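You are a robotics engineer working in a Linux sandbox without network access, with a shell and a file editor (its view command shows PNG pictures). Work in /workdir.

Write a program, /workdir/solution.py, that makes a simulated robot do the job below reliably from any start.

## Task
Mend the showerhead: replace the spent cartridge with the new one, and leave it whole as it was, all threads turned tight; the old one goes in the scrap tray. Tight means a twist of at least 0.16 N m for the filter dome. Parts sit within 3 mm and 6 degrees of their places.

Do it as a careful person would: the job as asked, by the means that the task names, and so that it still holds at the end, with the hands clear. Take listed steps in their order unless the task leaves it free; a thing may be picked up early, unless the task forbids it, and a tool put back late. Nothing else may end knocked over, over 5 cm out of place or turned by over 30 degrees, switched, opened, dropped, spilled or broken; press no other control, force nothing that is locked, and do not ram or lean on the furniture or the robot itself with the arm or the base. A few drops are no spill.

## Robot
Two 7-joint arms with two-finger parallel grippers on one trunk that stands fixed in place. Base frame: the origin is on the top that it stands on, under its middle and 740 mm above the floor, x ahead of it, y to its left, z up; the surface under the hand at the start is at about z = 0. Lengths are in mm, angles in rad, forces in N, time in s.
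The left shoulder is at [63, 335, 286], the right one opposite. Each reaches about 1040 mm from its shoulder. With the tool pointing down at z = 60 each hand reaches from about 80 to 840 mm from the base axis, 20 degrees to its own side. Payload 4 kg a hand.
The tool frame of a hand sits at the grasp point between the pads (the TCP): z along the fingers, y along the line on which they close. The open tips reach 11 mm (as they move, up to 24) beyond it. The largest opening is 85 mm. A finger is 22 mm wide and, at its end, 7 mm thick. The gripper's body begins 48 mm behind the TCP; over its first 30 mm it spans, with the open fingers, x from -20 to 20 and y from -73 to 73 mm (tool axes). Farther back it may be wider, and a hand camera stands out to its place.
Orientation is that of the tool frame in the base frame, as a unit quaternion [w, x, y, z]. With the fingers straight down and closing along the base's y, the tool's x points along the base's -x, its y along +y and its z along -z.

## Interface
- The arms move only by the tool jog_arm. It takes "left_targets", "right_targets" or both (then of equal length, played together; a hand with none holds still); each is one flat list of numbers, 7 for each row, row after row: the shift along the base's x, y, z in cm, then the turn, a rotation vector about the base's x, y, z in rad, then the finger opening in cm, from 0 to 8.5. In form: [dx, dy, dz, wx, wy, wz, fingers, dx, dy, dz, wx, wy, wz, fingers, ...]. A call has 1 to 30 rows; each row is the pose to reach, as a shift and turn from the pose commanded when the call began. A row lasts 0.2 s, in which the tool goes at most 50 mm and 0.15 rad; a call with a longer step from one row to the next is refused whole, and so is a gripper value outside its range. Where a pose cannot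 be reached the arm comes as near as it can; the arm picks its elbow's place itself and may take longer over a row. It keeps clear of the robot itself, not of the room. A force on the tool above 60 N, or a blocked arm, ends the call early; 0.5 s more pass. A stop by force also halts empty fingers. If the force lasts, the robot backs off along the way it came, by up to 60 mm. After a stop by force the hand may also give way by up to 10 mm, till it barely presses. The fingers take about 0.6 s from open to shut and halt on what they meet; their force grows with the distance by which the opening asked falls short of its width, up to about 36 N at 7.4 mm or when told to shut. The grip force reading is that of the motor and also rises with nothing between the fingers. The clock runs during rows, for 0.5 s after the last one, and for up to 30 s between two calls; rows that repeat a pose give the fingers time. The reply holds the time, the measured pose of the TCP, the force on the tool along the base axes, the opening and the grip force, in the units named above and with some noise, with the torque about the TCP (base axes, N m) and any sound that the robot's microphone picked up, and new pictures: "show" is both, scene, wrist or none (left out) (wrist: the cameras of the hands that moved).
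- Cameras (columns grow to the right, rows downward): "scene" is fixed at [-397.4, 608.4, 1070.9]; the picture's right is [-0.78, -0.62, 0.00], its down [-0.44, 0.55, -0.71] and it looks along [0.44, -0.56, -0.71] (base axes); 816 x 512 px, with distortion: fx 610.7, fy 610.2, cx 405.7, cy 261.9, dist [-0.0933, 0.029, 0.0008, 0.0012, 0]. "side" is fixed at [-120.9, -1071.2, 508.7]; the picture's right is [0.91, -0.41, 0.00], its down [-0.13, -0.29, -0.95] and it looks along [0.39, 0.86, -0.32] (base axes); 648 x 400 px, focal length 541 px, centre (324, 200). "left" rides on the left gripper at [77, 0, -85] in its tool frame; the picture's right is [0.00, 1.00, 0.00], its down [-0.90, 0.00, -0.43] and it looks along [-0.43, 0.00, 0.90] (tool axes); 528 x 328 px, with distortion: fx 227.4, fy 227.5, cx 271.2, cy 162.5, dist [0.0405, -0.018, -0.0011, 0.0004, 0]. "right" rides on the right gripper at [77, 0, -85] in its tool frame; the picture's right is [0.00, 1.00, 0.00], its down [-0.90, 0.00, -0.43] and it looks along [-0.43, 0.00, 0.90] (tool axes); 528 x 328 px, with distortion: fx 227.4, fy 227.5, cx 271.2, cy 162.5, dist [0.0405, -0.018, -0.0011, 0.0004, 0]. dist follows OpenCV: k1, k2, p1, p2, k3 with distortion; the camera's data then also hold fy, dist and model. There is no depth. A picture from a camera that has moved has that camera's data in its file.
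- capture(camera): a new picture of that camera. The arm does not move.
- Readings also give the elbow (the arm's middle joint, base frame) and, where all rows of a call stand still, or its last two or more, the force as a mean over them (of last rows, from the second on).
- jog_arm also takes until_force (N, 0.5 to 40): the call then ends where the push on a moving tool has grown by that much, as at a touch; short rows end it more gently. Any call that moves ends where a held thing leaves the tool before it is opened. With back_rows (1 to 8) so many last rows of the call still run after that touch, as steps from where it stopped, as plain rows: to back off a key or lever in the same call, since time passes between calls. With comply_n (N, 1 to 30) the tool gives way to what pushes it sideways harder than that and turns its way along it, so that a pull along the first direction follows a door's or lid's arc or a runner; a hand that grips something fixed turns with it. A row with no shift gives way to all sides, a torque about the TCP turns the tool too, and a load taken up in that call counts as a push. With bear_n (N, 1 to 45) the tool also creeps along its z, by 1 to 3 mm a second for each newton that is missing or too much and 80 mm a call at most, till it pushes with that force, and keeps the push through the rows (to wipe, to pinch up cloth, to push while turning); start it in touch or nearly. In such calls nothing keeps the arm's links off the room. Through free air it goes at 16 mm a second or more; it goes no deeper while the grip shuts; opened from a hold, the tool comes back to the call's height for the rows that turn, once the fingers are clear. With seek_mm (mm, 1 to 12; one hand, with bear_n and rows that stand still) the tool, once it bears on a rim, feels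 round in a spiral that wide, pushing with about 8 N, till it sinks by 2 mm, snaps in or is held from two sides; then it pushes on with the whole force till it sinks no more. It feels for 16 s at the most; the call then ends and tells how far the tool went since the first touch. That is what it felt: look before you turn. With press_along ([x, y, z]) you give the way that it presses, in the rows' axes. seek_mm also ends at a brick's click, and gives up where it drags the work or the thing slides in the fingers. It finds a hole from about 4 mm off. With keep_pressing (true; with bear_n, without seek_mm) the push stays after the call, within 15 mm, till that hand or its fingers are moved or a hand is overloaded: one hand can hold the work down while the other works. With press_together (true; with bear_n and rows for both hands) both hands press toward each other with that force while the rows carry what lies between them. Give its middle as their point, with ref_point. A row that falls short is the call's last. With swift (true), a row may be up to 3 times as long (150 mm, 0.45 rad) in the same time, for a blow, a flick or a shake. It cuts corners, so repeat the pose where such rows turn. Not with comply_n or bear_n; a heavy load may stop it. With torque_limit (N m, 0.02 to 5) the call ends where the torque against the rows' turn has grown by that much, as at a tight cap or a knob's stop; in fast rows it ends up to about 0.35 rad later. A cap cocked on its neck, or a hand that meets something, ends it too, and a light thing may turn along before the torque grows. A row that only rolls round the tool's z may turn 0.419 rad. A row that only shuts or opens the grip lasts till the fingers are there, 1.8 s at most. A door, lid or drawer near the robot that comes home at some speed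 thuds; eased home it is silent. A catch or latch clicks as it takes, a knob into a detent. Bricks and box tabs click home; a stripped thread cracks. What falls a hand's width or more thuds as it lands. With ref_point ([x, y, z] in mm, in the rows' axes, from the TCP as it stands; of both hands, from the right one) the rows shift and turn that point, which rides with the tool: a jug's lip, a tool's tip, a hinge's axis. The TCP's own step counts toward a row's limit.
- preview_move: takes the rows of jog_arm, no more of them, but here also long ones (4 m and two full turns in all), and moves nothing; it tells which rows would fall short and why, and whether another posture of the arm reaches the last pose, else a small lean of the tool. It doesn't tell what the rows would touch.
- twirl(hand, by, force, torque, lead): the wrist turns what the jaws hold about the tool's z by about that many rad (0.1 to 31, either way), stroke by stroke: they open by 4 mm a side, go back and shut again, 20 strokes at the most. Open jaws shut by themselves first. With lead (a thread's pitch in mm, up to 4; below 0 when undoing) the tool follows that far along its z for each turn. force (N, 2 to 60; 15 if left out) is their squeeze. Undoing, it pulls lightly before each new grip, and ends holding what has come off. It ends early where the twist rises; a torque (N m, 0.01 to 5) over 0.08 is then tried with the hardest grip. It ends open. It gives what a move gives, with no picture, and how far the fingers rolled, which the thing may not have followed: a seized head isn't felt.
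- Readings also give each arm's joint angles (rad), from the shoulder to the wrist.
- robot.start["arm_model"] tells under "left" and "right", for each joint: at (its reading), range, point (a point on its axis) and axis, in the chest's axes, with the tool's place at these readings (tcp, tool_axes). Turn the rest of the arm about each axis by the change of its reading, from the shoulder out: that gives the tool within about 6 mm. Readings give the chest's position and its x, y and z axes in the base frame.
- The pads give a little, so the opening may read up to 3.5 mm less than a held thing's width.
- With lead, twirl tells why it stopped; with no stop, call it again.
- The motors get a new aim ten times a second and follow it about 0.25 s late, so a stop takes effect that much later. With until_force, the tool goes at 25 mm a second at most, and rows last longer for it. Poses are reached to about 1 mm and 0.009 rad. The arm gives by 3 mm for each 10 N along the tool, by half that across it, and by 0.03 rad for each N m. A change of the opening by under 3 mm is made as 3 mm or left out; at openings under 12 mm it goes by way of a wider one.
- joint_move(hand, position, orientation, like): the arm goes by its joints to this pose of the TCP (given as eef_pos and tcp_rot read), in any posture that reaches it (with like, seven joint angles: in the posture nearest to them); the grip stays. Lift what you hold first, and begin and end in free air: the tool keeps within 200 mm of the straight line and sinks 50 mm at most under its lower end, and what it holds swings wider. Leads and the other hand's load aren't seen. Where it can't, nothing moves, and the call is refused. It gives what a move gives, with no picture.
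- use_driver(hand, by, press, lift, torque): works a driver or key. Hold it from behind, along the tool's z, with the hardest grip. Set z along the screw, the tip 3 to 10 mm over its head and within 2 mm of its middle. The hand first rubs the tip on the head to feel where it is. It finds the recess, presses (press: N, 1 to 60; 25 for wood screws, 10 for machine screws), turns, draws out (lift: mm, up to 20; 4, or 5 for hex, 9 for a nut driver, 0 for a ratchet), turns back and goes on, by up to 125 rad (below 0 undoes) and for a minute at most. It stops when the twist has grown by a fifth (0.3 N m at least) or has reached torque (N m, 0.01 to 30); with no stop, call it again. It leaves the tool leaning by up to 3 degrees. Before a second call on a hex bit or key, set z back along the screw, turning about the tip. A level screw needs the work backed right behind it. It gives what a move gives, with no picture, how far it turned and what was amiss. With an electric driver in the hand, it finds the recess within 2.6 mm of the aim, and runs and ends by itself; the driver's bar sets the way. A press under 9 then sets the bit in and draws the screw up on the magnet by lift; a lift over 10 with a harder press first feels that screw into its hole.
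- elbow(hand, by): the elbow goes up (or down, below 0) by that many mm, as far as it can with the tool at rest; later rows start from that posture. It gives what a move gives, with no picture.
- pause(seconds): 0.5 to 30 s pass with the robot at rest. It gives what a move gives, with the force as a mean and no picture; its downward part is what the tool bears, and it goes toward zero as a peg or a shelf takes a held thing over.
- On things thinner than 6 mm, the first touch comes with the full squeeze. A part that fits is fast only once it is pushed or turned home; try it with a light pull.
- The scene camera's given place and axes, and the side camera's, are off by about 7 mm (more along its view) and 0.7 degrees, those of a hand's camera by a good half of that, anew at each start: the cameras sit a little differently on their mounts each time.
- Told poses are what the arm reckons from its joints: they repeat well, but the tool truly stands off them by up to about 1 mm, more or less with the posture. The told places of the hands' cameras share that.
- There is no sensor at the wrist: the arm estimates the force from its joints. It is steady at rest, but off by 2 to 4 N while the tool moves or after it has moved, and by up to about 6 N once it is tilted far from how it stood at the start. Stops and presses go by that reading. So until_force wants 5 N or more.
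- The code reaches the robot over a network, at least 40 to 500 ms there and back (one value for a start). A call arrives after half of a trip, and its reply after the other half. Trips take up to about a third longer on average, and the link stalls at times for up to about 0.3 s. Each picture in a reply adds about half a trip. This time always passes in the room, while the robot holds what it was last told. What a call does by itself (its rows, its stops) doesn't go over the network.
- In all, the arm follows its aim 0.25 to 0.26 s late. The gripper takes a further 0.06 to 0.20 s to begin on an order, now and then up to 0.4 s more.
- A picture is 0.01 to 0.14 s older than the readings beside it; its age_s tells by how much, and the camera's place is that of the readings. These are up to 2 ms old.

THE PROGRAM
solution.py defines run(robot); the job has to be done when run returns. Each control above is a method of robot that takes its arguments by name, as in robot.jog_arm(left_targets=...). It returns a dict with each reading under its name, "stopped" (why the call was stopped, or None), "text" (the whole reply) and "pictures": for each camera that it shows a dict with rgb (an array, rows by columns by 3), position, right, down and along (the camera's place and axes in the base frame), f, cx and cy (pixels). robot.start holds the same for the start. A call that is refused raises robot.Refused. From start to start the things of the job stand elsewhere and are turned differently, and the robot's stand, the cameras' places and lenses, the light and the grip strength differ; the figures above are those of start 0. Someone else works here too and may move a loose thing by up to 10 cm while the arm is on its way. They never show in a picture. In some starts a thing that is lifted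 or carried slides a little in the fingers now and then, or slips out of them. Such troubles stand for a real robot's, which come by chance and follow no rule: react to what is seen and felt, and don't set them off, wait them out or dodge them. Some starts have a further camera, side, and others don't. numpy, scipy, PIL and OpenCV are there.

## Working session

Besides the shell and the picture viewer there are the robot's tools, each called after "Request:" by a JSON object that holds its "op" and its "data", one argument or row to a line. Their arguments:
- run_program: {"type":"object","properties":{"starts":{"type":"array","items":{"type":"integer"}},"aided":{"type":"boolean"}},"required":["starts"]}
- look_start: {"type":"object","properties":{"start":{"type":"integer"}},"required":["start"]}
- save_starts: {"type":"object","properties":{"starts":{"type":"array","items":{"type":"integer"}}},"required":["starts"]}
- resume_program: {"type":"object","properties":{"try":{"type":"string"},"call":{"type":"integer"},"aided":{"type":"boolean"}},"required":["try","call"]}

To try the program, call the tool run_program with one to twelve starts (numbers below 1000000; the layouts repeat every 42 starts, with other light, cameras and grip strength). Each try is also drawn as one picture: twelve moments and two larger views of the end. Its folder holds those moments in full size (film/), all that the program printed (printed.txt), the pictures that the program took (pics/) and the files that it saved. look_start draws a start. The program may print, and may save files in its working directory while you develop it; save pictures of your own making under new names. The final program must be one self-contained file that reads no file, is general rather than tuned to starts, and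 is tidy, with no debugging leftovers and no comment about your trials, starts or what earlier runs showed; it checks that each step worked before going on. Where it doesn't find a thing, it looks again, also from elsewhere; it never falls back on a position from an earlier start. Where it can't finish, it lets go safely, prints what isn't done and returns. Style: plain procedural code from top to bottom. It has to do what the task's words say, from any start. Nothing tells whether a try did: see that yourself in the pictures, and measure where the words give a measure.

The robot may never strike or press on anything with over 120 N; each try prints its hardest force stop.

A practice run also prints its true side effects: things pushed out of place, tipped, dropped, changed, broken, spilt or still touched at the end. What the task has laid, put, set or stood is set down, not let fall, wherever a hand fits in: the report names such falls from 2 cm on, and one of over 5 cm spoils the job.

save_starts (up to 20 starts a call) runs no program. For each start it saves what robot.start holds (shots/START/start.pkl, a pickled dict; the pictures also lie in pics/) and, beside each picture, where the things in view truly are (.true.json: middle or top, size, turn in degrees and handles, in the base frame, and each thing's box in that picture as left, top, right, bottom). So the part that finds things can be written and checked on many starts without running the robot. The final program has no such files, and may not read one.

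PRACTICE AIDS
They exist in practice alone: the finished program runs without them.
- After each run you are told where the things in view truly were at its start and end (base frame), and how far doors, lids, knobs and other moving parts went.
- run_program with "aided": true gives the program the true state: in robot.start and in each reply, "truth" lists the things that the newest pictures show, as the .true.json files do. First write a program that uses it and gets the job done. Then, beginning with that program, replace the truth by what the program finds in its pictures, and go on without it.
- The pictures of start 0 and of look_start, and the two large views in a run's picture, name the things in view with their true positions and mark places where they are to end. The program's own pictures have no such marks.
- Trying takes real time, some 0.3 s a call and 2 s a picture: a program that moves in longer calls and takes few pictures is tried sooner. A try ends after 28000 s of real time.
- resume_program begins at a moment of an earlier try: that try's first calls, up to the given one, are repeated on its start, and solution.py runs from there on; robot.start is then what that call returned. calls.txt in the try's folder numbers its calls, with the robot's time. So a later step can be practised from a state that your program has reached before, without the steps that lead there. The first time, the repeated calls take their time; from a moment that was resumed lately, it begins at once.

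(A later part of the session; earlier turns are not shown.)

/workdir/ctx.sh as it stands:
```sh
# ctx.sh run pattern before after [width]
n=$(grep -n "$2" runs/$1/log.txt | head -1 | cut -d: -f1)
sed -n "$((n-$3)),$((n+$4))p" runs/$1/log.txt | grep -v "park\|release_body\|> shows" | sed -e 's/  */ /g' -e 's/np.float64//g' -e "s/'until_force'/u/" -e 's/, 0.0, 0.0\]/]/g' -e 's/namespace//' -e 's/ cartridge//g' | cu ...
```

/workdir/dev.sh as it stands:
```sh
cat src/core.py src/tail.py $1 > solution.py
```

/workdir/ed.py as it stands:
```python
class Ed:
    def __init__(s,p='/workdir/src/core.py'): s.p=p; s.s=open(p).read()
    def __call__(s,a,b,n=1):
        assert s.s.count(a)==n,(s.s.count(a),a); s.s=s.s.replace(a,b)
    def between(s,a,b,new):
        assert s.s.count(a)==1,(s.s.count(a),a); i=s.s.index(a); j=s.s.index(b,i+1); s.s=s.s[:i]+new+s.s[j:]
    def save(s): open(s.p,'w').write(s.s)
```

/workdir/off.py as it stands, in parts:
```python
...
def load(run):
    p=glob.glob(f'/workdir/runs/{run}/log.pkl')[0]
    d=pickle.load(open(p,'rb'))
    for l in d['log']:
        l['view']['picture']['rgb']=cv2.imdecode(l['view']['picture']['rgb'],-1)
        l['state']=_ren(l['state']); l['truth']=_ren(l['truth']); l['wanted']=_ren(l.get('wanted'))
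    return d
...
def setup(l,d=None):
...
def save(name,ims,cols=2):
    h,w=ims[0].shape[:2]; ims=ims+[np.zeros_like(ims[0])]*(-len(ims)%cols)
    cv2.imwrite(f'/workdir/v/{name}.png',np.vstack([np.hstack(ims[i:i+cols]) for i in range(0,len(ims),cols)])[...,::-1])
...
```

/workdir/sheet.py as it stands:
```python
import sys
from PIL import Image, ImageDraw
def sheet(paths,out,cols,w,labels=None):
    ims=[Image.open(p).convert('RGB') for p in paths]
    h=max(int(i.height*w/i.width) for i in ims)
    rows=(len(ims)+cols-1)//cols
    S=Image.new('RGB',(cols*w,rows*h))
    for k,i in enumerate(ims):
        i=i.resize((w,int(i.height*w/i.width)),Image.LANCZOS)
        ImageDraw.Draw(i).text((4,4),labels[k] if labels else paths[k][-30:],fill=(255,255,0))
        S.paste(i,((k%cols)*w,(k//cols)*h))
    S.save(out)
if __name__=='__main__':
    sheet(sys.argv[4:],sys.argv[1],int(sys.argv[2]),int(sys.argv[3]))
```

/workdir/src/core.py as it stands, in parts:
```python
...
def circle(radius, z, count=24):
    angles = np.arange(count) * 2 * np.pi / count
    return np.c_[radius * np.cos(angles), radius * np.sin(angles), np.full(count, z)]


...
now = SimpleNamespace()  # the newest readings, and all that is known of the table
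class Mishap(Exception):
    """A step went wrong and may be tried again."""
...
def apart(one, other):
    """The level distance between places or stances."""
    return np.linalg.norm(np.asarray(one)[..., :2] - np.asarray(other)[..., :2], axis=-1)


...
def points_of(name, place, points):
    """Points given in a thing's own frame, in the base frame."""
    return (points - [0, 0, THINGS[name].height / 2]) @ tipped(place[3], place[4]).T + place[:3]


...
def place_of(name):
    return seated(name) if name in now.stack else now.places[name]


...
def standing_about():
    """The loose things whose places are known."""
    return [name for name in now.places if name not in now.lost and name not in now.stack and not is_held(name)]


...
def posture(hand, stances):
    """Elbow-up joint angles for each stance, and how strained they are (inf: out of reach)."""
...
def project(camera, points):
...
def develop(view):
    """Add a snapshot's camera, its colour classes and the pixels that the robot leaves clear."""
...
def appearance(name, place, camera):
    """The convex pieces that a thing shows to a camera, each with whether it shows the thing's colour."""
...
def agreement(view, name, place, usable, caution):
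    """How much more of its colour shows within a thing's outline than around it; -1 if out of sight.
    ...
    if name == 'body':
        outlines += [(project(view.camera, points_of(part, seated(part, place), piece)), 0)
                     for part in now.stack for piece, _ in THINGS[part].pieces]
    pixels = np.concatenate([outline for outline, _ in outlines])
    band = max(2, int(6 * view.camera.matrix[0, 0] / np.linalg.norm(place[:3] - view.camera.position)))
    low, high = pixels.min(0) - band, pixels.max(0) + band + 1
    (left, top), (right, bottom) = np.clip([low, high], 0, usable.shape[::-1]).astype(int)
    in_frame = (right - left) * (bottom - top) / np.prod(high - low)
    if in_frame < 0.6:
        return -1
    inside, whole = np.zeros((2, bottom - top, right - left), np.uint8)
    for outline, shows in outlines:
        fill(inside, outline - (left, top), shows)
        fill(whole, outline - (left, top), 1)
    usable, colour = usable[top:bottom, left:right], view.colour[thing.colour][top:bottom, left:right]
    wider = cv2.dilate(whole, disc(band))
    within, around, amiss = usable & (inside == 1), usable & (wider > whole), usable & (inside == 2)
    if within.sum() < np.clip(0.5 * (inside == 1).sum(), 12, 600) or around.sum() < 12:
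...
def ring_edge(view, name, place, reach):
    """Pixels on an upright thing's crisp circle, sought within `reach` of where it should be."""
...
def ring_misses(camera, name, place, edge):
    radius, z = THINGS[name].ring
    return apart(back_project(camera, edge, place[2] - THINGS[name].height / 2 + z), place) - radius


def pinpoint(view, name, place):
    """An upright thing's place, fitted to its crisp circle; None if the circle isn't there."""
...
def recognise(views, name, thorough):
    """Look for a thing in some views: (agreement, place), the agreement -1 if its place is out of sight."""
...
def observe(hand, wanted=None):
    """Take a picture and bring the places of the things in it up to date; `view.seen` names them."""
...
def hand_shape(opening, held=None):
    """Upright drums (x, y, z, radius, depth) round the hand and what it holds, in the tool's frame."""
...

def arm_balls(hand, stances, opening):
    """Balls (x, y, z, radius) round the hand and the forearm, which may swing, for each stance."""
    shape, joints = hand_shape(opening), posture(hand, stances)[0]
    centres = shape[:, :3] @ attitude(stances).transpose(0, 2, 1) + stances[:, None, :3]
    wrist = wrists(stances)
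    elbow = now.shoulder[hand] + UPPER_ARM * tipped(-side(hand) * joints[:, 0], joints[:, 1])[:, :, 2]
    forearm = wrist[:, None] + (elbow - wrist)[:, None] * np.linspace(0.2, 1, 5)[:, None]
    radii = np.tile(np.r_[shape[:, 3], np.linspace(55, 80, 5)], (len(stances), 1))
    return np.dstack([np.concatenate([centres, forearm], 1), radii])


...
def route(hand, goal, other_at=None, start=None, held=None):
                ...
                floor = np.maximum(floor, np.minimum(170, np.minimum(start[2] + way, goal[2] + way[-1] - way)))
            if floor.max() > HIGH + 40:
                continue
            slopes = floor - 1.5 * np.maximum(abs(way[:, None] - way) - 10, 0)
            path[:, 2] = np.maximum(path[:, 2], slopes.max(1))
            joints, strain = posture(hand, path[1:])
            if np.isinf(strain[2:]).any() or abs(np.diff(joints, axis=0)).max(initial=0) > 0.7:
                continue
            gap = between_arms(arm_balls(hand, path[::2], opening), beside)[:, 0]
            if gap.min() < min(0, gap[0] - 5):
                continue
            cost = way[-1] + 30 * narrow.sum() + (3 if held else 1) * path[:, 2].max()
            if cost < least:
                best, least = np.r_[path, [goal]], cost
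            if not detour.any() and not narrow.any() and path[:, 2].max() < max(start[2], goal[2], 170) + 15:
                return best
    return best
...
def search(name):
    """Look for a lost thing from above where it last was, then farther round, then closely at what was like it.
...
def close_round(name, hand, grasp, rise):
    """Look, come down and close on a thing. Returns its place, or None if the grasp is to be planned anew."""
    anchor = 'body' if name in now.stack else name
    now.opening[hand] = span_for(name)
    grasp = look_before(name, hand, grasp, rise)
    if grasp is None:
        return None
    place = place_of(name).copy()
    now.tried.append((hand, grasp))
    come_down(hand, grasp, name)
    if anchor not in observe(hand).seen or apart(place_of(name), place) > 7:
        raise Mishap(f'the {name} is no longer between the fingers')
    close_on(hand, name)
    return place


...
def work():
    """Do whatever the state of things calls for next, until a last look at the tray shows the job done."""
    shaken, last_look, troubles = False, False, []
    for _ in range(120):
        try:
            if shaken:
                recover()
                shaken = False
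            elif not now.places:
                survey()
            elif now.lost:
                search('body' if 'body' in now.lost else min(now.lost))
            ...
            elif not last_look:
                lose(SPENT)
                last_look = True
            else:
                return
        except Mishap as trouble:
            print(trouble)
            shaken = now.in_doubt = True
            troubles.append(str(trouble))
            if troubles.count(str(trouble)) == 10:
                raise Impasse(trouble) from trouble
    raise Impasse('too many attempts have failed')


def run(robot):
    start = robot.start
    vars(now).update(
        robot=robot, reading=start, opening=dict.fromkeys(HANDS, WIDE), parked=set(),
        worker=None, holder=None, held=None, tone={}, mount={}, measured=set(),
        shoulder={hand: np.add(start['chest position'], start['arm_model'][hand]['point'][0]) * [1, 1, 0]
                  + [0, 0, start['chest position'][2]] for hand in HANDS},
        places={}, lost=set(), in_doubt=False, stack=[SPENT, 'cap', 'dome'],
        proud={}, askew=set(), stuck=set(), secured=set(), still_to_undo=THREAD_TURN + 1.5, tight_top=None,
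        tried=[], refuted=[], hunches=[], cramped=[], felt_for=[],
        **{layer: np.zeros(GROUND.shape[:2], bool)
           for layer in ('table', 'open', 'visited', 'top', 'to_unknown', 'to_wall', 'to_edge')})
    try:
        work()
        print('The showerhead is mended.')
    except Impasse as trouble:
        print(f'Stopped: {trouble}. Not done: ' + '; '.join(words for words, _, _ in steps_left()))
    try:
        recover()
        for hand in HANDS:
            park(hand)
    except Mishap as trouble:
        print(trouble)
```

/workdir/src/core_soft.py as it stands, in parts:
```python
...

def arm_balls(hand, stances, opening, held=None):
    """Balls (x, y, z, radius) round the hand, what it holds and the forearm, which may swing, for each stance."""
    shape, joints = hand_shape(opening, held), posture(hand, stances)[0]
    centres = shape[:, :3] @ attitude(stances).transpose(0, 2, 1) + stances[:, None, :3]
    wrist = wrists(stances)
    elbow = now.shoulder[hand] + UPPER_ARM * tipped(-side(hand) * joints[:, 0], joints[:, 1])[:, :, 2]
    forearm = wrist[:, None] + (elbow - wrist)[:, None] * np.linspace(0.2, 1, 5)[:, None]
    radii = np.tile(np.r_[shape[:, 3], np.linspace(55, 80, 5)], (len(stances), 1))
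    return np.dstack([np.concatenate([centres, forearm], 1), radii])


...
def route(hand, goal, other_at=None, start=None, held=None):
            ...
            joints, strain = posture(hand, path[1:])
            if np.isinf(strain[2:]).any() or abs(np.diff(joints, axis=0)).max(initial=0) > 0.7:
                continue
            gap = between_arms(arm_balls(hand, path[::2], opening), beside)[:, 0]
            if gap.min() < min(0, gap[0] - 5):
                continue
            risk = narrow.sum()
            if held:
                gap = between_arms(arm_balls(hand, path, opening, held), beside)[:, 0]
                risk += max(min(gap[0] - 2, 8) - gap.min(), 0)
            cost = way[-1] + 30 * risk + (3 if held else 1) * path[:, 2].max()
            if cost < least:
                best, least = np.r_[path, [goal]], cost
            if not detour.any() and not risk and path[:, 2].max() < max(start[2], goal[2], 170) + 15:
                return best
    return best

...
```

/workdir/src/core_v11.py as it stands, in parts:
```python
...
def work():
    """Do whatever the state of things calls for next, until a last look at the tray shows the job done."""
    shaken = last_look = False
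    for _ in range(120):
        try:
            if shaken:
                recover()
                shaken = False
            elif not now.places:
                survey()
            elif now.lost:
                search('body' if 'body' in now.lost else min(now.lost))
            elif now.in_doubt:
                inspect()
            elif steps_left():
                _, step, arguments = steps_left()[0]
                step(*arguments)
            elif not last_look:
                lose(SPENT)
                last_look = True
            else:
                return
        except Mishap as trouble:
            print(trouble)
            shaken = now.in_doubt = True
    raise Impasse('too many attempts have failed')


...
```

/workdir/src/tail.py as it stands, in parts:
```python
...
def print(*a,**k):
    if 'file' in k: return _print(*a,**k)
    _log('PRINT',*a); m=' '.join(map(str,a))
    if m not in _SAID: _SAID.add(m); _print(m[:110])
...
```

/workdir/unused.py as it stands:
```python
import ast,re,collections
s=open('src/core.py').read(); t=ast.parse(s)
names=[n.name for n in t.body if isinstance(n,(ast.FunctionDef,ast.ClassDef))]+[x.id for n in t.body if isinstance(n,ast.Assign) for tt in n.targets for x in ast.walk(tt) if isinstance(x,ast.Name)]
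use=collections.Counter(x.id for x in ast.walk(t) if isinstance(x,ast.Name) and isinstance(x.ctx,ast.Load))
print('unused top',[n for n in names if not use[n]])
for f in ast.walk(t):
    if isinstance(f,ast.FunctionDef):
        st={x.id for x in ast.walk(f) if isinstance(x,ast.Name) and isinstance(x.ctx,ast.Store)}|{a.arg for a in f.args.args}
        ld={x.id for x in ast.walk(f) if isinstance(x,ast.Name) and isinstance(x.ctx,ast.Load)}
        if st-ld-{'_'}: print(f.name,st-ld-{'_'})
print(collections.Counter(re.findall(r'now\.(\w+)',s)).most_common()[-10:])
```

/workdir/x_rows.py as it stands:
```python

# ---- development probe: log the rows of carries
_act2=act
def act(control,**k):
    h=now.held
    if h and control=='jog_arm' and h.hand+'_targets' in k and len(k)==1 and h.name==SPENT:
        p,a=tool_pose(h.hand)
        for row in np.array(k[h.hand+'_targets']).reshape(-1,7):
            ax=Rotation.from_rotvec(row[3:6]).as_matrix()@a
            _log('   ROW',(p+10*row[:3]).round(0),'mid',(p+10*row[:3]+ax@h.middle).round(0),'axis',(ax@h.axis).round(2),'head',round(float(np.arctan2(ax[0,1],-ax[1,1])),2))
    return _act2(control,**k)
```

Request:
{"op": "run_program", "data": {
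  "starts": [346,347,348,349,350,351,352,353,354,355,356,357]
}}

```text
start 346: the program ran to its end; ended at 682 s after 334 calls; force stops 0; side effects: none; picture: runs/052_start346/film.png
truly, at the start (base frame, mm): showerhead body middle [203.0, -2.0, 31.0], turned -88.0 degrees; new cartridge middle [177.0, -162.0, 33.0], turned -9.0 degrees; filter dome middle [203.0, -2.0, 94.0], turned -88.0 degrees; shower scrap top [261.0, 158.0, 4.0], turned -98.0 degrees; leaflet middle [486.0, -64.0, 133.0], turned -82.0 degrees; scrap tray middle [261.0, 158.0, 15.0], turned -98.0 degrees
truly, at the end (base frame, mm): showerhead body middle [205.0, -1.0, 31.0], turned -92.0 degrees; new cartridge middle [205.0, -1.0, 61.0], turned -43.0 degrees; filter dome middle [205.0, -1.0, 94.0], turned -5.0 degrees; spent cartridge middle [265.0, 166.0, 37.0], turned -14.0 degrees; shower scrap top [261.0, 158.0, 4.0], turned -98.0 degrees
The showerhead is mended.

start 347: the program ran to its end; ended at 550 s after 328 calls; force stops 0; side effects: none; picture: runs/052_start347/film.png
truly, at the start (base frame, mm): showerhead body middle [132.0, 92.0, 31.0], turned 61.0 degrees; new cartridge middle [1.0, 175.0, 33.0], turned -2.0 degrees; filter dome middle [132.0, 92.0, 94.0], turned 61.0 degrees; shower scrap top [133.0, -107.0, 4.0], turned 108.0 degrees
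truly, at the end (base frame, mm): showerhead body middle [132.0, 94.0, 31.0], turned 53.0 degrees; new cartridge middle [132.0, 94.0, 61.0], turned 50.0 degrees; filter dome middle [132.0, 94.0, 94.0], turned 108.0 degrees
The showerhead is mended.

start 348: the program ran to its end; ended at 790 s after 448 calls; force stops 0; side effects: none; picture: runs/052_start348/film.png
truly, at the start (base frame, mm): showerhead body middle [8.0, -178.0, 31.0], turned -109.0 degrees; new cartridge middle [225.0, -433.0, 33.0], turned 129.0 degrees; filter dome middle [8.0, -178.0, 94.0], turned -109.0 degrees; shower scrap top [179.0, -153.0, 4.0], turned -110.0 degrees; leaflet middle [388.0, -89.0, 133.0], turned -88.0 degrees
truly, at the end (base frame, mm): showerhead body middle [-2.0, -181.0, 31.0], turned -110.0 degrees; new cartridge middle [-2.0, -181.0, 61.0], turned -39.0 degrees; filter dome middle [-2.0, -181.0, 94.0], turned -71.0 degrees; spent cartridge middle [179.0, -153.0, 37.0], turned -49.0 degrees; shower scrap top [179.0, -153.0, 4.0], turned -110.0 degrees
the left arm fell short: out of reach
The showerhead is mended.

start 349: the program ran to its end; ended at 592 s after 353 calls; force stops 0; side effects: none; picture: runs/052_start349/film.png
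truly, at the start (base frame, mm): showerhead body middle [221.0, 301.0, 31.0], turned -128.0 degrees; new cartridge middle [21.0, 115.0, 33.0], turned -136.0 degrees; filter dome middle [221.0, 301.0, 94.0], turned -128.0 degrees; shower scrap top [185.0, 565.0, 4.0], turned -51.0 degrees; leaflet middle [464.0, 234.0, 133.0], turned -97.0 degrees; scrap tray middle [185.0, 565.0, 15.0], turned -51.0 degrees
truly, at the end (base frame, mm): showerhead body middle [225.0, 303.0, 31.0], turned -136.0 degrees; new cartridge middle [225.0, 303.0, 61.0], turned -145.0 degrees; filter dome middle [225.0, 303.0, 94.0], turned -36.0 degrees; spent cartridge middle [187.0, 568.0, 37.0], turned 63.0 degrees; shower scrap top [185.0, 565.0, 4.0], turned -51.0 degrees; scrap tray middle [185.0, 565.0, 15.0], turned -51.0 degrees
The showerhead is mended.

start 350: the program ran to its end; ended at 625 s after 356 calls; force stops 0; side effects: none; picture: runs/052_start350/film.png
truly, at the start (base frame, mm): showerhead body middle [294.0, 304.0, 31.0], turned -124.0 degrees; new cartridge middle [99.0, 224.0, 33.0], turned 125.0 degrees; filter dome middle [294.0, 304.0, 94.0], turned -124.0 degrees; shower scrap top [425.0, 534.0, 4.0], turned -157.0 degrees; scrap tray middle [425.0, 534.0, 15.0], turned -157.0 degrees; leaflet middle [533.0, 180.0, 133.0], turned -127.0 degrees
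truly, at the end (base frame, mm): showerhead body middle [296.0, 304.0, 31.0], turned -129.0 degrees; new cartridge middle [296.0, 304.0, 61.0], turned -105.0 degrees; filter dome middle [296.0, 304.0, 94.0], turned -46.0 degrees; spent cartridge middle [425.0, 533.0, 37.0], turned 101.0 degrees; shower scrap top [425.0, 534.0, 4.0], turned -157.0 degrees
The showerhead is mended.

start 351: the program ran to its end; ended at 524 s after 361 calls; force stops 0; side effects: none; picture: runs/052_start351/film.png
truly, at the start (base frame, mm): showerhead body middle [231.0, 41.0, 31.0], turned -52.0 degrees; new cartridge middle [57.0, -84.0, 33.0], turned -120.0 degrees; filter dome middle [231.0, 41.0, 94.0], turned -52.0 degrees; shower scrap top [217.0, 227.0, 4.0], turned -75.0 degrees; leaflet middle [496.0, 18.0, 133.0], turned -95.0 degrees; scrap tray middle [217.0, 227.0, 15.0], turned -75.0 degrees
truly, at the end (base frame, mm): showerhead body middle [232.0, 42.0, 31.0], turned -54.0 degrees; new cartridge middle [232.0, 42.0, 61.0], turned -30.0 degrees; strainer cap middle [232.0, 42.0, 91.0], turned -22.0 degrees; filter dome middle [59.0, 151.0, 42.0], turned -146.0 degrees; spent cartridge middle [204.0, 222.0, 25.0], turned -62.0 degrees; shower scrap top [217.0, 227.0, 4.0], turned -75.0 degrees
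the dome is no longer between the fingers
the dome is no longer between the fingers
the dome is no longer between the fingers
the dome is no longer between the fingers
the dome is no longer between the fingers
the dome is no longer between the fingers
the dome is no longer between the fingers
the dome is no longer between the fingers
the dome is no longer between the fingers
the dome is no longer between the fingers
Stopped: the dome is no longer between the fingers. Not done: put the dome on the showerhead; screw the dome tight

start 352: the program ran to its end; ended at 644 s after 349 calls; force stops 0; side effects: none; picture: runs/052_start352/film.png
truly, at the start (base frame, mm): showerhead body middle [222.0, -8.0, 31.0], turned -81.0 degrees; new cartridge middle [124.0, -254.0, 33.0], turned -18.0 degrees; filter dome middle [222.0, -8.0, 94.0], turned -81.0 degrees; shower scrap top [250.0, 210.0, 4.0], turned -97.0 degrees; leaflet middle [465.0, 87.0, 133.0], turned -97.0 degrees; scrap tray middle [250.0, 210.0, 15.0], turned -97.0 degrees
truly, at the end (base frame, mm): showerhead body middle [223.0, -8.0, 31.0], turned -89.0 degrees; new cartridge middle [223.0, -8.0, 61.0], turned -74.0 degrees; filter dome middle [223.0, -8.0, 94.0], turned -3.0 degrees; spent cartridge middle [247.0, 189.0, 37.0], turned 175.0 degrees; shower scrap top [250.0, 210.0, 4.0], turned -97.0 degrees
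The showerhead is mended.

start 353: the program ran to its end; ended at 531 s after 329 calls; force stops 0; side effects: none; picture: runs/052_start353/film.png
truly, at the start (base frame, mm): showerhead body middle [103.0, -148.0, 31.0], turned -146.0 degrees; new cartridge middle [248.0, -148.0, 33.0], turned 66.0 degrees; filter dome middle [103.0, -148.0, 94.0], turned -146.0 degrees; shower scrap top [231.0, 33.0, 4.0], turned -70.0 degrees; leaflet middle [446.0, -16.0, 133.0], turned -91.0 degrees; scrap tray middle [231.0, 33.0, 15.0], turned -70.0 degrees
truly, at the end (base frame, mm): showerhead body middle [107.0, -151.0, 31.0], turned -156.0 degrees; new cartridge middle [106.0, -151.0, 61.0], turned 55.0 degrees; filter dome middle [107.0, -151.0, 94.0], turned -55.0 degrees; spent cartridge middle [232.0, 33.0, 37.0], turned -86.0 degrees; shower scrap top [231.0, 33.0, 4.0], turned -70.0 degrees
The showerhead is mended.

start 354: the program ran to its end; ended at 672 s after 410 calls; force stops 0; side effects: none; picture: runs/052_start354/film.png
truly, at the start (base frame, mm): showerhead body middle [144.0, -50.0, 31.0], turned -61.0 degrees; new cartridge middle [100.0, -228.0, 33.0], turned 149.0 degrees; filter dome middle [144.0, -50.0, 94.0], turned -61.0 degrees; leaflet middle [452.0, -19.0, 133.0], turned -110.0 degrees
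truly, at the end (base frame, mm): showerhead body middle [142.0, -49.0, 31.0], turned -67.0 degrees; new cartridge middle [142.0, -49.0, 61.0], turned 7.0 degrees; filter dome middle [142.0, -49.0, 94.0], turned 3.0 degrees; spent cartridge middle [106.0, 124.0, 37.0], turned 90.0 degrees
The showerhead is mended.

start 355: the program ran to its end; ended at 585 s after 329 calls; force stops 0; side effects: none; picture: runs/052_start355/film.png
truly, at the start (base frame, mm): showerhead body middle [195.0, 330.0, 31.0], turned 55.0 degrees; new cartridge middle [32.0, 172.0, 33.0], turned -137.0 degrees; filter dome middle [195.0, 330.0, 94.0], turned 55.0 degrees; shower scrap top [196.0, 16.0, 4.0], turned 122.0 degrees; scrap tray middle [196.0, 16.0, 15.0], turned 122.0 degrees
truly, at the end (base frame, mm): showerhead body middle [198.0, 336.0, 31.0], turned 46.0 degrees; new cartridge middle [198.0, 337.0, 61.0], turned 153.0 degrees; filter dome middle [198.0, 336.0, 94.0], turned -151.0 degrees; spent cartridge middle [197.0, 15.0, 37.0], turned 117.0 degrees; shower scrap top [196.0, 16.0, 4.0], turned 122.0 degrees; leaflet middle [-168.0, 367.0, 133.0], turned 76.0 degrees
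The showerhead is mended.

start 356: the program ran to its end; ended at 769 s after 397 calls; force stops 0; side effects: none; picture: runs/052_start356/film.png
truly, at the start (base frame, mm): showerhead body middle [224.0, -44.0, 31.0], turned -127.0 degrees; new cartridge middle [235.0, -164.0, 33.0], turned -158.0 degrees; filter dome middle [224.0, -44.0, 94.0], turned -127.0 degrees; shower scrap top [110.0, 175.0, 4.0], turned -84.0 degrees; leaflet middle [430.0, -135.0, 133.0], turned -92.0 degrees; scrap tray middle [110.0, 175.0, 15.0], turned -84.0 degrees
truly, at the end (base frame, mm): showerhead body middle [223.0, -41.0, 31.0], turned -136.0 degrees; new cartridge middle [224.0, -41.0, 61.0], turned -170.0 degrees; filter dome middle [223.0, -41.0, 94.0], turned -67.0 degrees; spent cartridge middle [109.0, 175.0, 37.0], turned -26.0 degrees; shower scrap top [110.0, 175.0, 4.0], turned -84.0 degrees
The showerhead is mended.

start 357: the program ran to its end; ended at 568 s after 350 calls; force stops 0; side effects: none; picture: runs/052_start357/film.png
truly, at the start (base frame, mm): showerhead body middle [220.0, -243.0, 31.0], turned -63.0 degrees; new cartridge middle [99.0, -44.0, 33.0], turned -116.0 degrees; filter dome middle [220.0, -243.0, 94.0], turned -63.0 degrees; shower scrap top [210.0, 161.0, 4.0], turned -118.0 degrees; leaflet middle [458.0, 4.0, 133.0], turned -78.0 degrees
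truly, at the end (base frame, mm): showerhead body middle [222.0, -248.0, 31.0], turned -68.0 degrees; new cartridge middle [222.0, -248.0, 61.0], turned -137.0 degrees; filter dome middle [222.0, -248.0, 94.0], turned 64.0 degrees; spent cartridge middle [211.0, 163.0, 37.0], turned 57.0 degrees; shower scrap top [210.0, 161.0, 4.0], turned -118.0 degrees
The showerhead is mended.
```

```bash
cd /workdir; p=runs/052_start351/pics; ls $p/*.png | sed 's/.*\///;s/.png//' | tail -n +28 | tr '\n' ' '; python3 sheet.py v/s.png 3 440 $(ls $p/*.png | tail -5) $(ls runs/052_start347/pics/*.png | tail -1)
```

```text
153_right 159_right 169_left 172_left 179_left 185_left 197_right 200_right 206_right 210_right 220_right 224_right 232_right 235_right 241_right 244_right 249_right 253_right 257_right 264_right 268_right 271_right 279_right 283_right 286_right 294_right 298_right 301_right 308_right 313_right 316_right 323_right 327_right 330_right 338_right 342_right 345_right 354_right 359_right 362_right 371_right 375_right 378_right 385_right 389_right 393_right 
```

View /workdir/v/s.png

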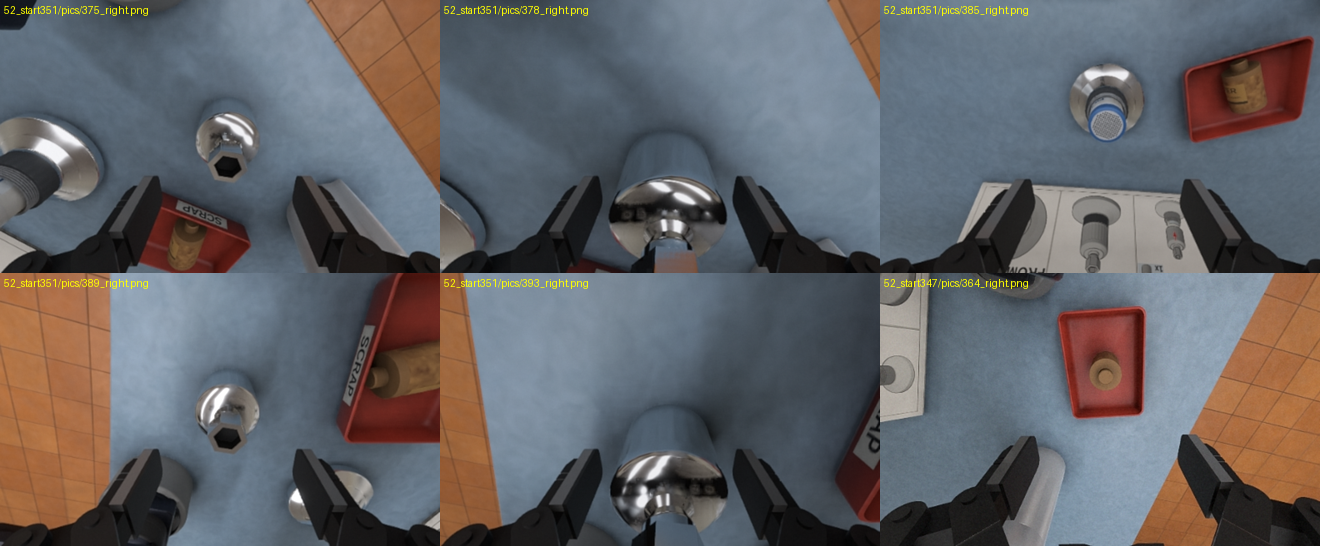

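```bash
cd /workdir && sh dev.sh x_rows.py
```

```text
(no output)
```

Request:
{"op": "run_program", "data": {
  "starts": [351],
  "aided": true
}}

```text
start 351: the program ran to its end; ended at 535 s after 363 calls; force stops 0; side effects: none; picture: runs/053_start351/film.png
truly, at the start (base frame, mm): showerhead body middle [231.0, 41.0, 31.0], turned -52.0 degrees; new cartridge middle [57.0, -84.0, 33.0], turned -120.0 degrees; filter dome middle [231.0, 41.0, 94.0], turned -52.0 degrees; shower scrap top [217.0, 227.0, 4.0], turned -75.0 degrees; leaflet middle [496.0, 18.0, 133.0], turned -95.0 degrees; scrap tray middle [217.0, 227.0, 15.0], turned -75.0 degrees
truly, at the end (base frame, mm): showerhead body middle [232.0, 42.0, 31.0], turned -56.0 degrees; new cartridge middle [232.0, 42.0, 61.0], turned -14.0 degrees; strainer cap middle [232.0, 41.0, 91.0], turned -36.0 degrees; filter dome middle [59.0, 152.0, 42.0], turned -115.0 degrees; spent cartridge middle [203.0, 224.0, 25.0], turned -62.0 degrees; shower scrap top [217.0, 227.0, 4.0], turned -75.0 degrees
the dome is no longer between the fingers
Stopped: the dome is no longer between the fingers. Not done: put the dome on the showerhead; screw the dome t
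```

```bash
cd /workdir && cat > t50.py <<'E'
# between-the-fingers check on logged views
from off import *
from multiprocessing import Pool
import collections
def one(f):
    d=pickle.load(open(f,'rb')); out=[]
    for i,l in enumerate(d['log']):
        if l.get('wanted',0) is not None: continue
        l['view']['picture']['rgb']=cv2.imdecode(l['view']['picture']['rgb'],-1)
        v=setup(l,d)
        if now.holder: continue
        n=min(C.standing_about(),key=lambda n:C.apart(now.places[n],v.tool[0])+99*(n=='tray'))
        p=now.places[n].copy(); v=C.develop(v); val,q=C.recognise([v],n,False)
        t=l['truth'].get(n); off=C.apart(p,t['centre']) if t else 99
        out.append((n+('L' if p[4] else ''),f[5:8]+':'+f.split('start')[1][:3]+f'#{i}',round(val,2),round(float(C.apart(q,p)),1) if q is not None else -1,round(off),round(C.agreement(v,n,p,v.past_hand,0),2)))
    return out
if __name__=='__main__':
    R=sum(Pool(6).map(one,sorted(sum([glob.glob(f'runs/{p}_*/log.pkl') for p in sys.argv[1:]],[]))),[])
    by=collections.defaultdict(list)
    for r in R: by[r[0]].append(r)
    for n,rs in by.items():
        g=[r for r in rs if r[4]<8]
        if g: print(n,len(g),'val',np.percentile([r[2] for r in g],[0,10,50]),'shift',np.percentile([r[3] for r in g],[50,90,100]),'asis',np.percentile([r[5] for r in g],[0,10,50]))
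    print('false alarms',[r for r in R if r[4]<8 and (r[2]<.5 or r[3]>7)][:14])
    print('gone',[r for r in R if r[4]>=8])
E
python3 t50.py 039 040 047 050 053
```

```text
body 112 val [0.8  0.86 0.98] shift [0.8 1.1 2.1] asis [0.64 0.74 0.83]
new cartridge 52 val [0.63 0.96 1.02] shift [0.8 1.5 2.8] asis [0.44 0.71 0.89]
cap 41 val [0.96 1.   1.02] shift [0.  0.8 0.8] asis [0.85 0.88 0.92]
dome 49 val [-1.   -1.    0.97] shift [1.1 1.5 1.7] asis [-1.   -1.    0.82]
spent cartridge 10 val [0.73 0.73 0.79] shift [1.95 2.38 3.1 ] asis [0.62 0.62 0.67]
domeL 1 val [0.8 0.8 0.8] shift [3.6 3.6 3.6] asis [0.57 0.57 0.57]
false alarms [('dome', '053:351#41', -1, -1, 1, -1), ('dome', '053:351#44', -1, -1, 1, -1), ('dome', '053:351#47', -1, -1, 1, -1), ('dome', '053:351#50', -1, -1, 1, -1), ('dome', '053:351#53', -1, -1, 1, -1), ('dome', '053:351#56', -1, -1, 1, -1), ('dome', '053:351#59', -1, -1, 1, -1), ('dome', '053:351#62', -1, -1, 1, -1), ('dome', '053:351#65', -1, -1, 1, -1), ('dome', '053:351#68', -1, -1, 1, -1)]
gone []
```

```bash
cd /workdir && cat > t51.py <<'E'
from off import *
o=[]
for f in sorted(glob.glob('runs/047_*/log.pkl')+glob.glob('runs/053_*/log.pkl')):
    d=pickle.load(open(f,'rb'))
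    for i,l in enumerate(d['log']):
        if l.get('wanted',0) is not None or 'dome' in l['state']['stack'] or C.apart(l['state']['places']['dome'],l['view']['tool'][0])>10: continue
        l['view']['picture']['rgb']=cv2.imdecode(l['view']['picture']['rgb'],-1); v=C.develop(setup(l,d)); p=now.places['dome']
        px=np.concatenate([C.project(v.camera,C.points_of('dome',p,a)) for a,_ in C.appearance('dome',p,v.camera)])
        band=max(2,int(6*v.camera.matrix[0,0]/np.linalg.norm(p[:3]-v.camera.position))); lo,hi=px.min(0)-band,px.max(0)+band+1
        a,b=np.clip([lo,hi],0,v.clear.shape[::-1]); o.append((f[14:17],round(float(np.prod(b-a)/np.prod(hi-lo)),2))); break
print(o)
E
python3 t51.py; sh ctx.sh 053_start351 "> set_down tray" 3 22 150 | grep -v ROW
```

```text
[('310', 0.68), ('311', 0.75), ('312', 0.91), ('313', 0.74), ('314', 0.84), ('315', 0.85), ('316', 0.73), ('317', 0.71), ('318', 0.76), ('319', 0.87), ('320', 0.74), ('321', 0.67), ('351', 0.57)]
[ 245.4] jog_ l 17 [238.3 35.2 155. -0.78 0.54] w 40.9 F [-0.9, 0.2, 0.0] Mz -0.32 e -102 WOUND 
[ 245.4] < take True 0.4s
[ 245.4] > set_down tray
[ 246.9] elbo l 0 {'by': 300} [238.3 35.5 154.6 -0.78 0.55] w 40.9 F [1.2, 0.4, 0.4] Mz -0.07 e -47 WOUND left hand out of reach, approached as far as
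[ 250.9] jog_ l 14 [222.5 235.6 121.7 0.53 0.55] w 40.3 F [1.6, -0.7, 1.2] Mz -0.11 e -145 WOUND 
[ 250.9] OBS#27 l tray body[232.7, 40.8, 31.0] err[0.7, -0.2] tilt0 tray[213.8, 226.6, 15.0, -1.3, 0.0] err[-3.2, -0.4] tilt0 lost stack [] 0.3s
[ 255.9] jog_ l 20 {u: 6} [221.4 232. 64.3 0.53 0.54] w 40.3 F [0.1, -0.2, 2.2] Mz -0.13 e -155 WOUND 
[ 256.8] jog_ l 9 {u: 6} [221.8 232.3 65.9 0.53 0.54] w 40.3 F [-0.1, -1.0, 0.3] Mz -0.18 e -157 WOUND stopped in row 2 (left hand): the force on the 
[ 258.7] jog_ l 3 [221.9 232.3 65.8 0.53 0.54] w 56.3 F [1.6, -3.0, 0.7] Mz -0.36 e -157 WOUND 
[ 259.9] jog_ l 3 [220.8 232.4 109.6 0.52 0.55] w 56.3 F [1.1, -1.6, 0.6] Mz -0.28 e -150 WOUND 
[ 261.4] jog_ l 3 [220.8 232.3 109.5 0.52 0.55] w 85.3 F [1.0, -1.5, 0.6] Mz -0.26 e -150 WOUND 
```

```bash
cd /workdir && python3 - <<'E'
from ed import *
rep=Ed()
rep("    if in_frame < 0.6:\n","    if in_frame < (0.25 if apart(place, view.tool[0]) < 30 else 0.6):  # what is between the fingers looms large\n")
rep("""    if anchor not in observe(hand).seen or apart(place_of(name), place) > 7:
        raise Mishap(f'the {name} is no longer between the fingers')
""","""    alarm = f'the {name} is no longer between the fingers'
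    if now.troubles.count(alarm) < 3:  # if the close view keeps failing, the width of the grip decides alone
        if anchor not in observe(hand).seen or apart(place_of(name), place) > 7:
            raise Mishap(alarm)
""")
rep("    shaken, last_look, troubles = False, False, []\n","    shaken = last_look = False\n")
rep("""            troubles.append(str(trouble))
            if troubles.count(str(trouble)) == 10:
""","""            now.troubles.append(str(trouble))
            if now.troubles.count(str(trouble)) == 10:
""")
rep("cramped=[], felt_for=[],","cramped=[], felt_for=[], troubles=[],")
rep.save()
E
awk 'length>120' src/core.py; python3 t50.py 039 040 042 047 050 053 | cut -c1-420
cat > t52.py <<'E'
# margins of the flange checks made while a part is held
from off import *
from multiprocessing import Pool
import collections
def one(f):
    d=pickle.load(open(f,'rb')); out=[]
    for i,l in enumerate(d['log']):
        if 'wanted' in l or not l['state']['held']: continue
        l['view']['picture']['rgb']=cv2.imdecode(l['view']['picture']['rgb'],-1)
        v=C.develop(setup(l,d)); p=now.places['body']; q=C.pinpoint(v,'body',p)
        n=0 if q is None else int((abs(C.ring_misses(v.camera,'body',q,C.ring_edge(v,'body',q,2)))<1).sum())
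        kind=now.held.name[:4]+('-out' if C.SPENT in now.stack else '-in')
        out.append((kind,n,0 if q is None else round(float(C.apart(p,q)),1),f.split('start')[1][:3]))
    return out
if __name__=='__main__':
    R=sum(Pool(6).map(one,sorted(sum([glob.glob(f'runs/{p}_*/log.pkl') for p in sys.argv[1:]],[]))),[])
    by=collections.defaultdict(list)
    for r in R: by[r[0]].append(r[1:])
    for k,rs in by.items(): print(k,len(rs),'inliers',sorted(r[0] for r in rs)[:6],np.median([r[0] for r in rs]),'shift',sorted(r[1] for r in rs)[-4:])
E
python3 t52.py 039 040 042 047 050 053
python3 - <<'E'
import pickle
d=pickle.load(open('/workdir/runs/053_start351/log.pkl','rb'))
for i in range(26,31):
    t=d['log'][i]['truth'].get('spent cartridge'); print(i,d['log'][i]['time'],t and (t['centre'],t['tilt']))
E
```

```text
body 146 val [0.8  0.87 0.97] shift [0.8 1.1 2.1] asis [0.64 0.74 0.83]
new cartridge 73 val [0.63 0.86 1.02] shift [0.8 1.5 2.8] asis [0.44 0.62 0.87]
cap 54 val [0.91 0.99 1.02] shift [0.  0.8 0.8] asis [0.79 0.87 0.92]
dome 59 val [0.85 0.88 0.97] shift [1.1 1.5 1.7] asis [0.73 0.76 0.82]
spent cartridge 14 val [0.73 0.74 0.83] shift [2.1  2.92 3.1 ] asis [0.62 0.63 0.7 ]
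domeL 5 val [0.7  0.71 0.8 ] shift [ 6.   33.72 52.  ] asis [-0.36 -0.01  0.57]
new cartridgeL 3 val [0.36 0.44 0.76] shift [0.8  3.04 3.6 ] asis [0.27 0.36 0.7 ]
spent cartridgeL 5 val [0.65 0.67 0.81] shift [1.1  6.24 9.  ] asis [0.57 0.59 0.78]
false alarms [('new cartridgeL', '042:241#66', np.float64(0.36), 3.6, 1, 0.27), ('domeL', '042:241#88', np.float64(0.99), 52.0, 1, -0.36), ('spent cartridgeL', '042:300#48', np.float64(0.65), 9.0, 4, 0.57)]
gone []
dome-out 162 inliers [41, 41, 42, 42, 43, 43] 48.0 shift [0.9, 0.9, 1.0, 1.1]
cap-out 150 inliers [44, 46, 46, 47, 47, 47] 53.0 shift [0.6, 0.6, 0.7, 0.8]
new -in 48 inliers [48, 48, 48, 48, 48, 49] 52.0 shift [0.5, 0.6, 0.6, 1.3]
cap-in 49 inliers [46, 47, 48, 48, 49, 49] 52.0 shift [0.5, 0.8, 0.8, 1.5]
dome-in 46 inliers [42, 44, 45, 45, 45, 45] 48.0 shift [0.5, 0.5, 0.5, 0.6]
26 239.8 ([232.0, 42.0, 61.0], 0)
27 250.9 ([223.0, 236.0, 98.0], 46)
28 261.4 ([203.0, 224.0, 25.0], 90)
29 277.5 ([203.0, 224.0, 25.0], 90)
30 281.0 ([203.0, 224.0, 25.0], 90)
```

```bash
cd /workdir && grep "< plan_brace" runs/053_start351/log.txt | tail -1 | sed -e 's/  */ /g' -e 's/np.float64//g' | cut -c1-200; grep ROW runs/053_start351/log.txt | sed -n '17,26p' | sed -e 's/  */ /g' -e 's/axis.*head//' | cut -c10-; python3 t49.py 053; cat > t53.py <<'E'
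from off import *
d=load('053_start351'); ims=[]
for i in (25,26):
    v=C.develop(setup(d['log'][i],d)); im=v.picture['rgb'].copy()
    import re
    s=np.array(eval(re.search(r'stance=array\((\[[^\]]*\])',[l for l in open('runs/053_start351/log.txt') if '< plan_brace' in l][-1]).group(1)))
    for b in C.arm_balls(now.holder,s[None],56)[0][:21]:
        z=(b[:3]-v.camera.position)@v.camera.axes[:,2]
        if z>40 and b[2]<170: c=C.project(v.camera,b[:3]); cv2.circle(im,(int(c[0]),int(c[1])),int(227*b[3]/z),(0,255,0),1)
    ims.append(np.clip(255*(im/255.)**.55,0,255).astype(np.uint8))
save('s',ims)
E
python3 t53.py
```

```text
[ 221.5] < plan_brace namespace(cost=(12.125551830445225), hand='right', stance=array([227.29, 46.2 , 51.76, 2.36, 0.85]), rise=(75.23517275467893), pull=array([237.91, 35.58, 89.51, -0.79, 0.55])) 0.
ROW [238. 36. 154.] mid [233. 41. 125.]  -0.78
ROW [238. 36. 188.] mid [233. 41. 159.]  -0.78
ROW [238. 36. 221.] mid [233. 41. 192.]  -0.78
ROW [228. 45. 221.] mid [222. 50. 192.]  -0.66
ROW [217. 54. 221.] mid [210. 58. 193.]  -0.54
ROW [206. 64. 221.] mid [199. 67. 193.]  -0.42
ROW [196. 73. 221.] mid [188. 75. 193.]  -0.3
ROW [185. 83. 221.] mid [177. 84. 193.]  -0.17
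ROW [186. 104. 221.] mid [178. 104. 193.]  -0.05
ROW [194. 132. 221.] mid [186. 131. 193.]  0.07
1 [221] 351:10/-21/L232/z221
```

View /workdir/v/s.png

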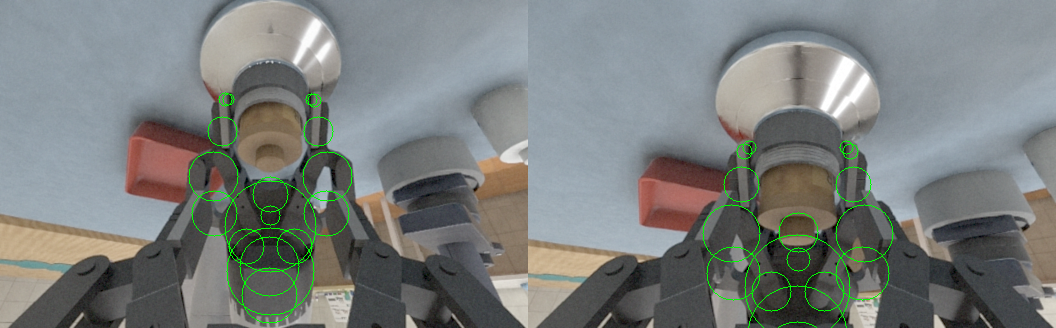

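```bash
cd /workdir && python3 - <<'E'
from ed import *
rep=Ed()
rep('''def arm_balls(hand, stances, opening):
    """Balls (x, y, z, radius) round the hand and the forearm, which may swing, for each stance."""
    shape, joints = hand_shape(opening), posture(hand, stances)[0]
''','''def arm_balls(hand, stances, opening, held=None):
    """Balls (x, y, z, radius) round the hand, what it holds and the forearm, which may swing, for each stance."""
    shape, joints = hand_shape(opening, held), posture(hand, stances)[0]
''')
rep("arm_balls(hand, path[::2], opening), beside)","arm_balls(hand, path, opening, held), beside)")
rep.save()
E
cp src/core.py src/core_hard.py; python3 t49.py 039 040 042 047 050 053
```

```text
45 [278, 202, 181, 177, 173, 172, 155, 154, 154, 153, 152, 149] 250:22/3/L235/z214 328:12/3/L432/z221 314:7/6/L542/z273 257:8/8/L361/z191 310:9/9/L312/z154 301:9/9/L261/z175 253:9/9/L150/z154 264:9/9/L126/z154 304:9/9/L205/z182
```

```bash
cd /workdir && python3 unused.py | head -3; awk 'length>120' src/core.py; cp src/core.py src/core_v14.py; sh dev.sh
```

```text
unused top ['run']
[('in_doubt', 4), ('tone', 3), ('visited', 3), ('to_wall', 3), ('troubles', 3), ('refuted', 2), ('table', 2), ('open', 2), ('felt_for', 2), ('measured', 2)]
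```

Request:
{"op": "run_program", "data": {
  "starts": [351,356,334,348],
  "aided": true
}}

```text
start 351: the program ran to its end; ended at 522 s after 323 calls; force stops 0; side effects: none; picture: runs/054_start351/film.png
truly, at the start (base frame, mm): showerhead body middle [231.0, 41.0, 31.0], turned -52.0 degrees; new cartridge middle [57.0, -84.0, 33.0], turned -120.0 degrees; filter dome middle [231.0, 41.0, 94.0], turned -52.0 degrees; shower scrap top [217.0, 227.0, 4.0], turned -75.0 degrees; leaflet middle [496.0, 18.0, 133.0], turned -95.0 degrees; scrap tray middle [217.0, 227.0, 15.0], turned -75.0 degrees
truly, at the end (base frame, mm): showerhead body middle [231.0, 41.0, 31.0], turned -59.0 degrees; new cartridge middle [231.0, 41.0, 61.0], turned -21.0 degrees; filter dome middle [231.0, 41.0, 94.0], turned 13.0 degrees; spent cartridge middle [209.0, 255.0, 37.0], turned -54.0 degrees; shower scrap top [217.0, 227.0, 4.0], turned -75.0 degrees
The showerhead is mended.

start 356: the program ran to its end; ended at 734 s after 382 calls; force stops 0; side effects: none; picture: runs/054_start356/film.png
truly, at the start (base frame, mm): showerhead body middle [224.0, -44.0, 31.0], turned -127.0 degrees; new cartridge middle [235.0, -164.0, 33.0], turned -158.0 degrees; filter dome middle [224.0, -44.0, 94.0], turned -127.0 degrees; shower scrap top [110.0, 175.0, 4.0], turned -84.0 degrees; leaflet middle [430.0, -135.0, 133.0], turned -92.0 degrees; scrap tray middle [110.0, 175.0, 15.0], turned -84.0 degrees
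truly, at the end (base frame, mm): showerhead body middle [222.0, -42.0, 31.0], turned -130.0 degrees; new cartridge middle [222.0, -42.0, 61.0], turned -159.0 degrees; filter dome middle [222.0, -42.0, 94.0], turned -1.0 degrees; spent cartridge middle [109.0, 176.0, 37.0], turned 116.0 degrees; shower scrap top [110.0, 175.0, 4.0], turned -84.0 degrees
The showerhead is mended.

start 334: the program ran to its end; ended at 736 s after 418 calls; force stops 0; side effects: none; picture: runs/054_start334/film.png
truly, at the start (base frame, mm): showerhead body middle [77.0, 165.0, 31.0], turned 60.0 degrees; new cartridge middle [243.0, 168.0, 33.0], turned -169.0 degrees; filter dome middle [77.0, 165.0, 94.0], turned 60.0 degrees; shower scrap top [181.0, -70.0, 4.0], turned 60.0 degrees; scrap tray middle [181.0, -70.0, 15.0], turned 60.0 degrees
truly, at the end (base frame, mm): showerhead body middle [78.0, 165.0, 31.0], turned 50.0 degrees; new cartridge middle [78.0, 165.0, 61.0], turned -164.0 degrees; filter dome middle [78.0, 165.0, 94.0], turned 136.0 degrees; spent cartridge middle [169.0, -92.0, 37.0], turned 31.0 degrees; shower scrap top [181.0, -70.0, 4.0], turned 60.0 degrees
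there is no room to park the right arm
the right arm fell short: out of reach
The showerhead is mended.

start 348: the program ran to its end; ended at 776 s after 439 calls; force stops 0; side effects: none; picture: runs/054_start348/film.png
truly, at the start (base frame, mm): showerhead body middle [8.0, -178.0, 31.0], turned -109.0 degrees; new cartridge middle [225.0, -433.0, 33.0], turned 129.0 degrees; filter dome middle [8.0, -178.0, 94.0], turned -109.0 degrees; shower scrap top [179.0, -153.0, 4.0], turned -110.0 degrees; leaflet middle [388.0, -89.0, 133.0], turned -88.0 degrees
truly, at the end (base frame, mm): showerhead body middle [-3.0, -180.0, 31.0], turned -108.0 degrees; new cartridge middle [-3.0, -180.0, 61.0], turned 84.0 degrees; filter dome middle [-3.0, -180.0, 94.0], turned -65.0 degrees; spent cartridge middle [178.0, -153.0, 37.0], turned -49.0 degrees; shower scrap top [179.0, -153.0, 4.0], turned -110.0 degrees
The showerhead is mended.
```

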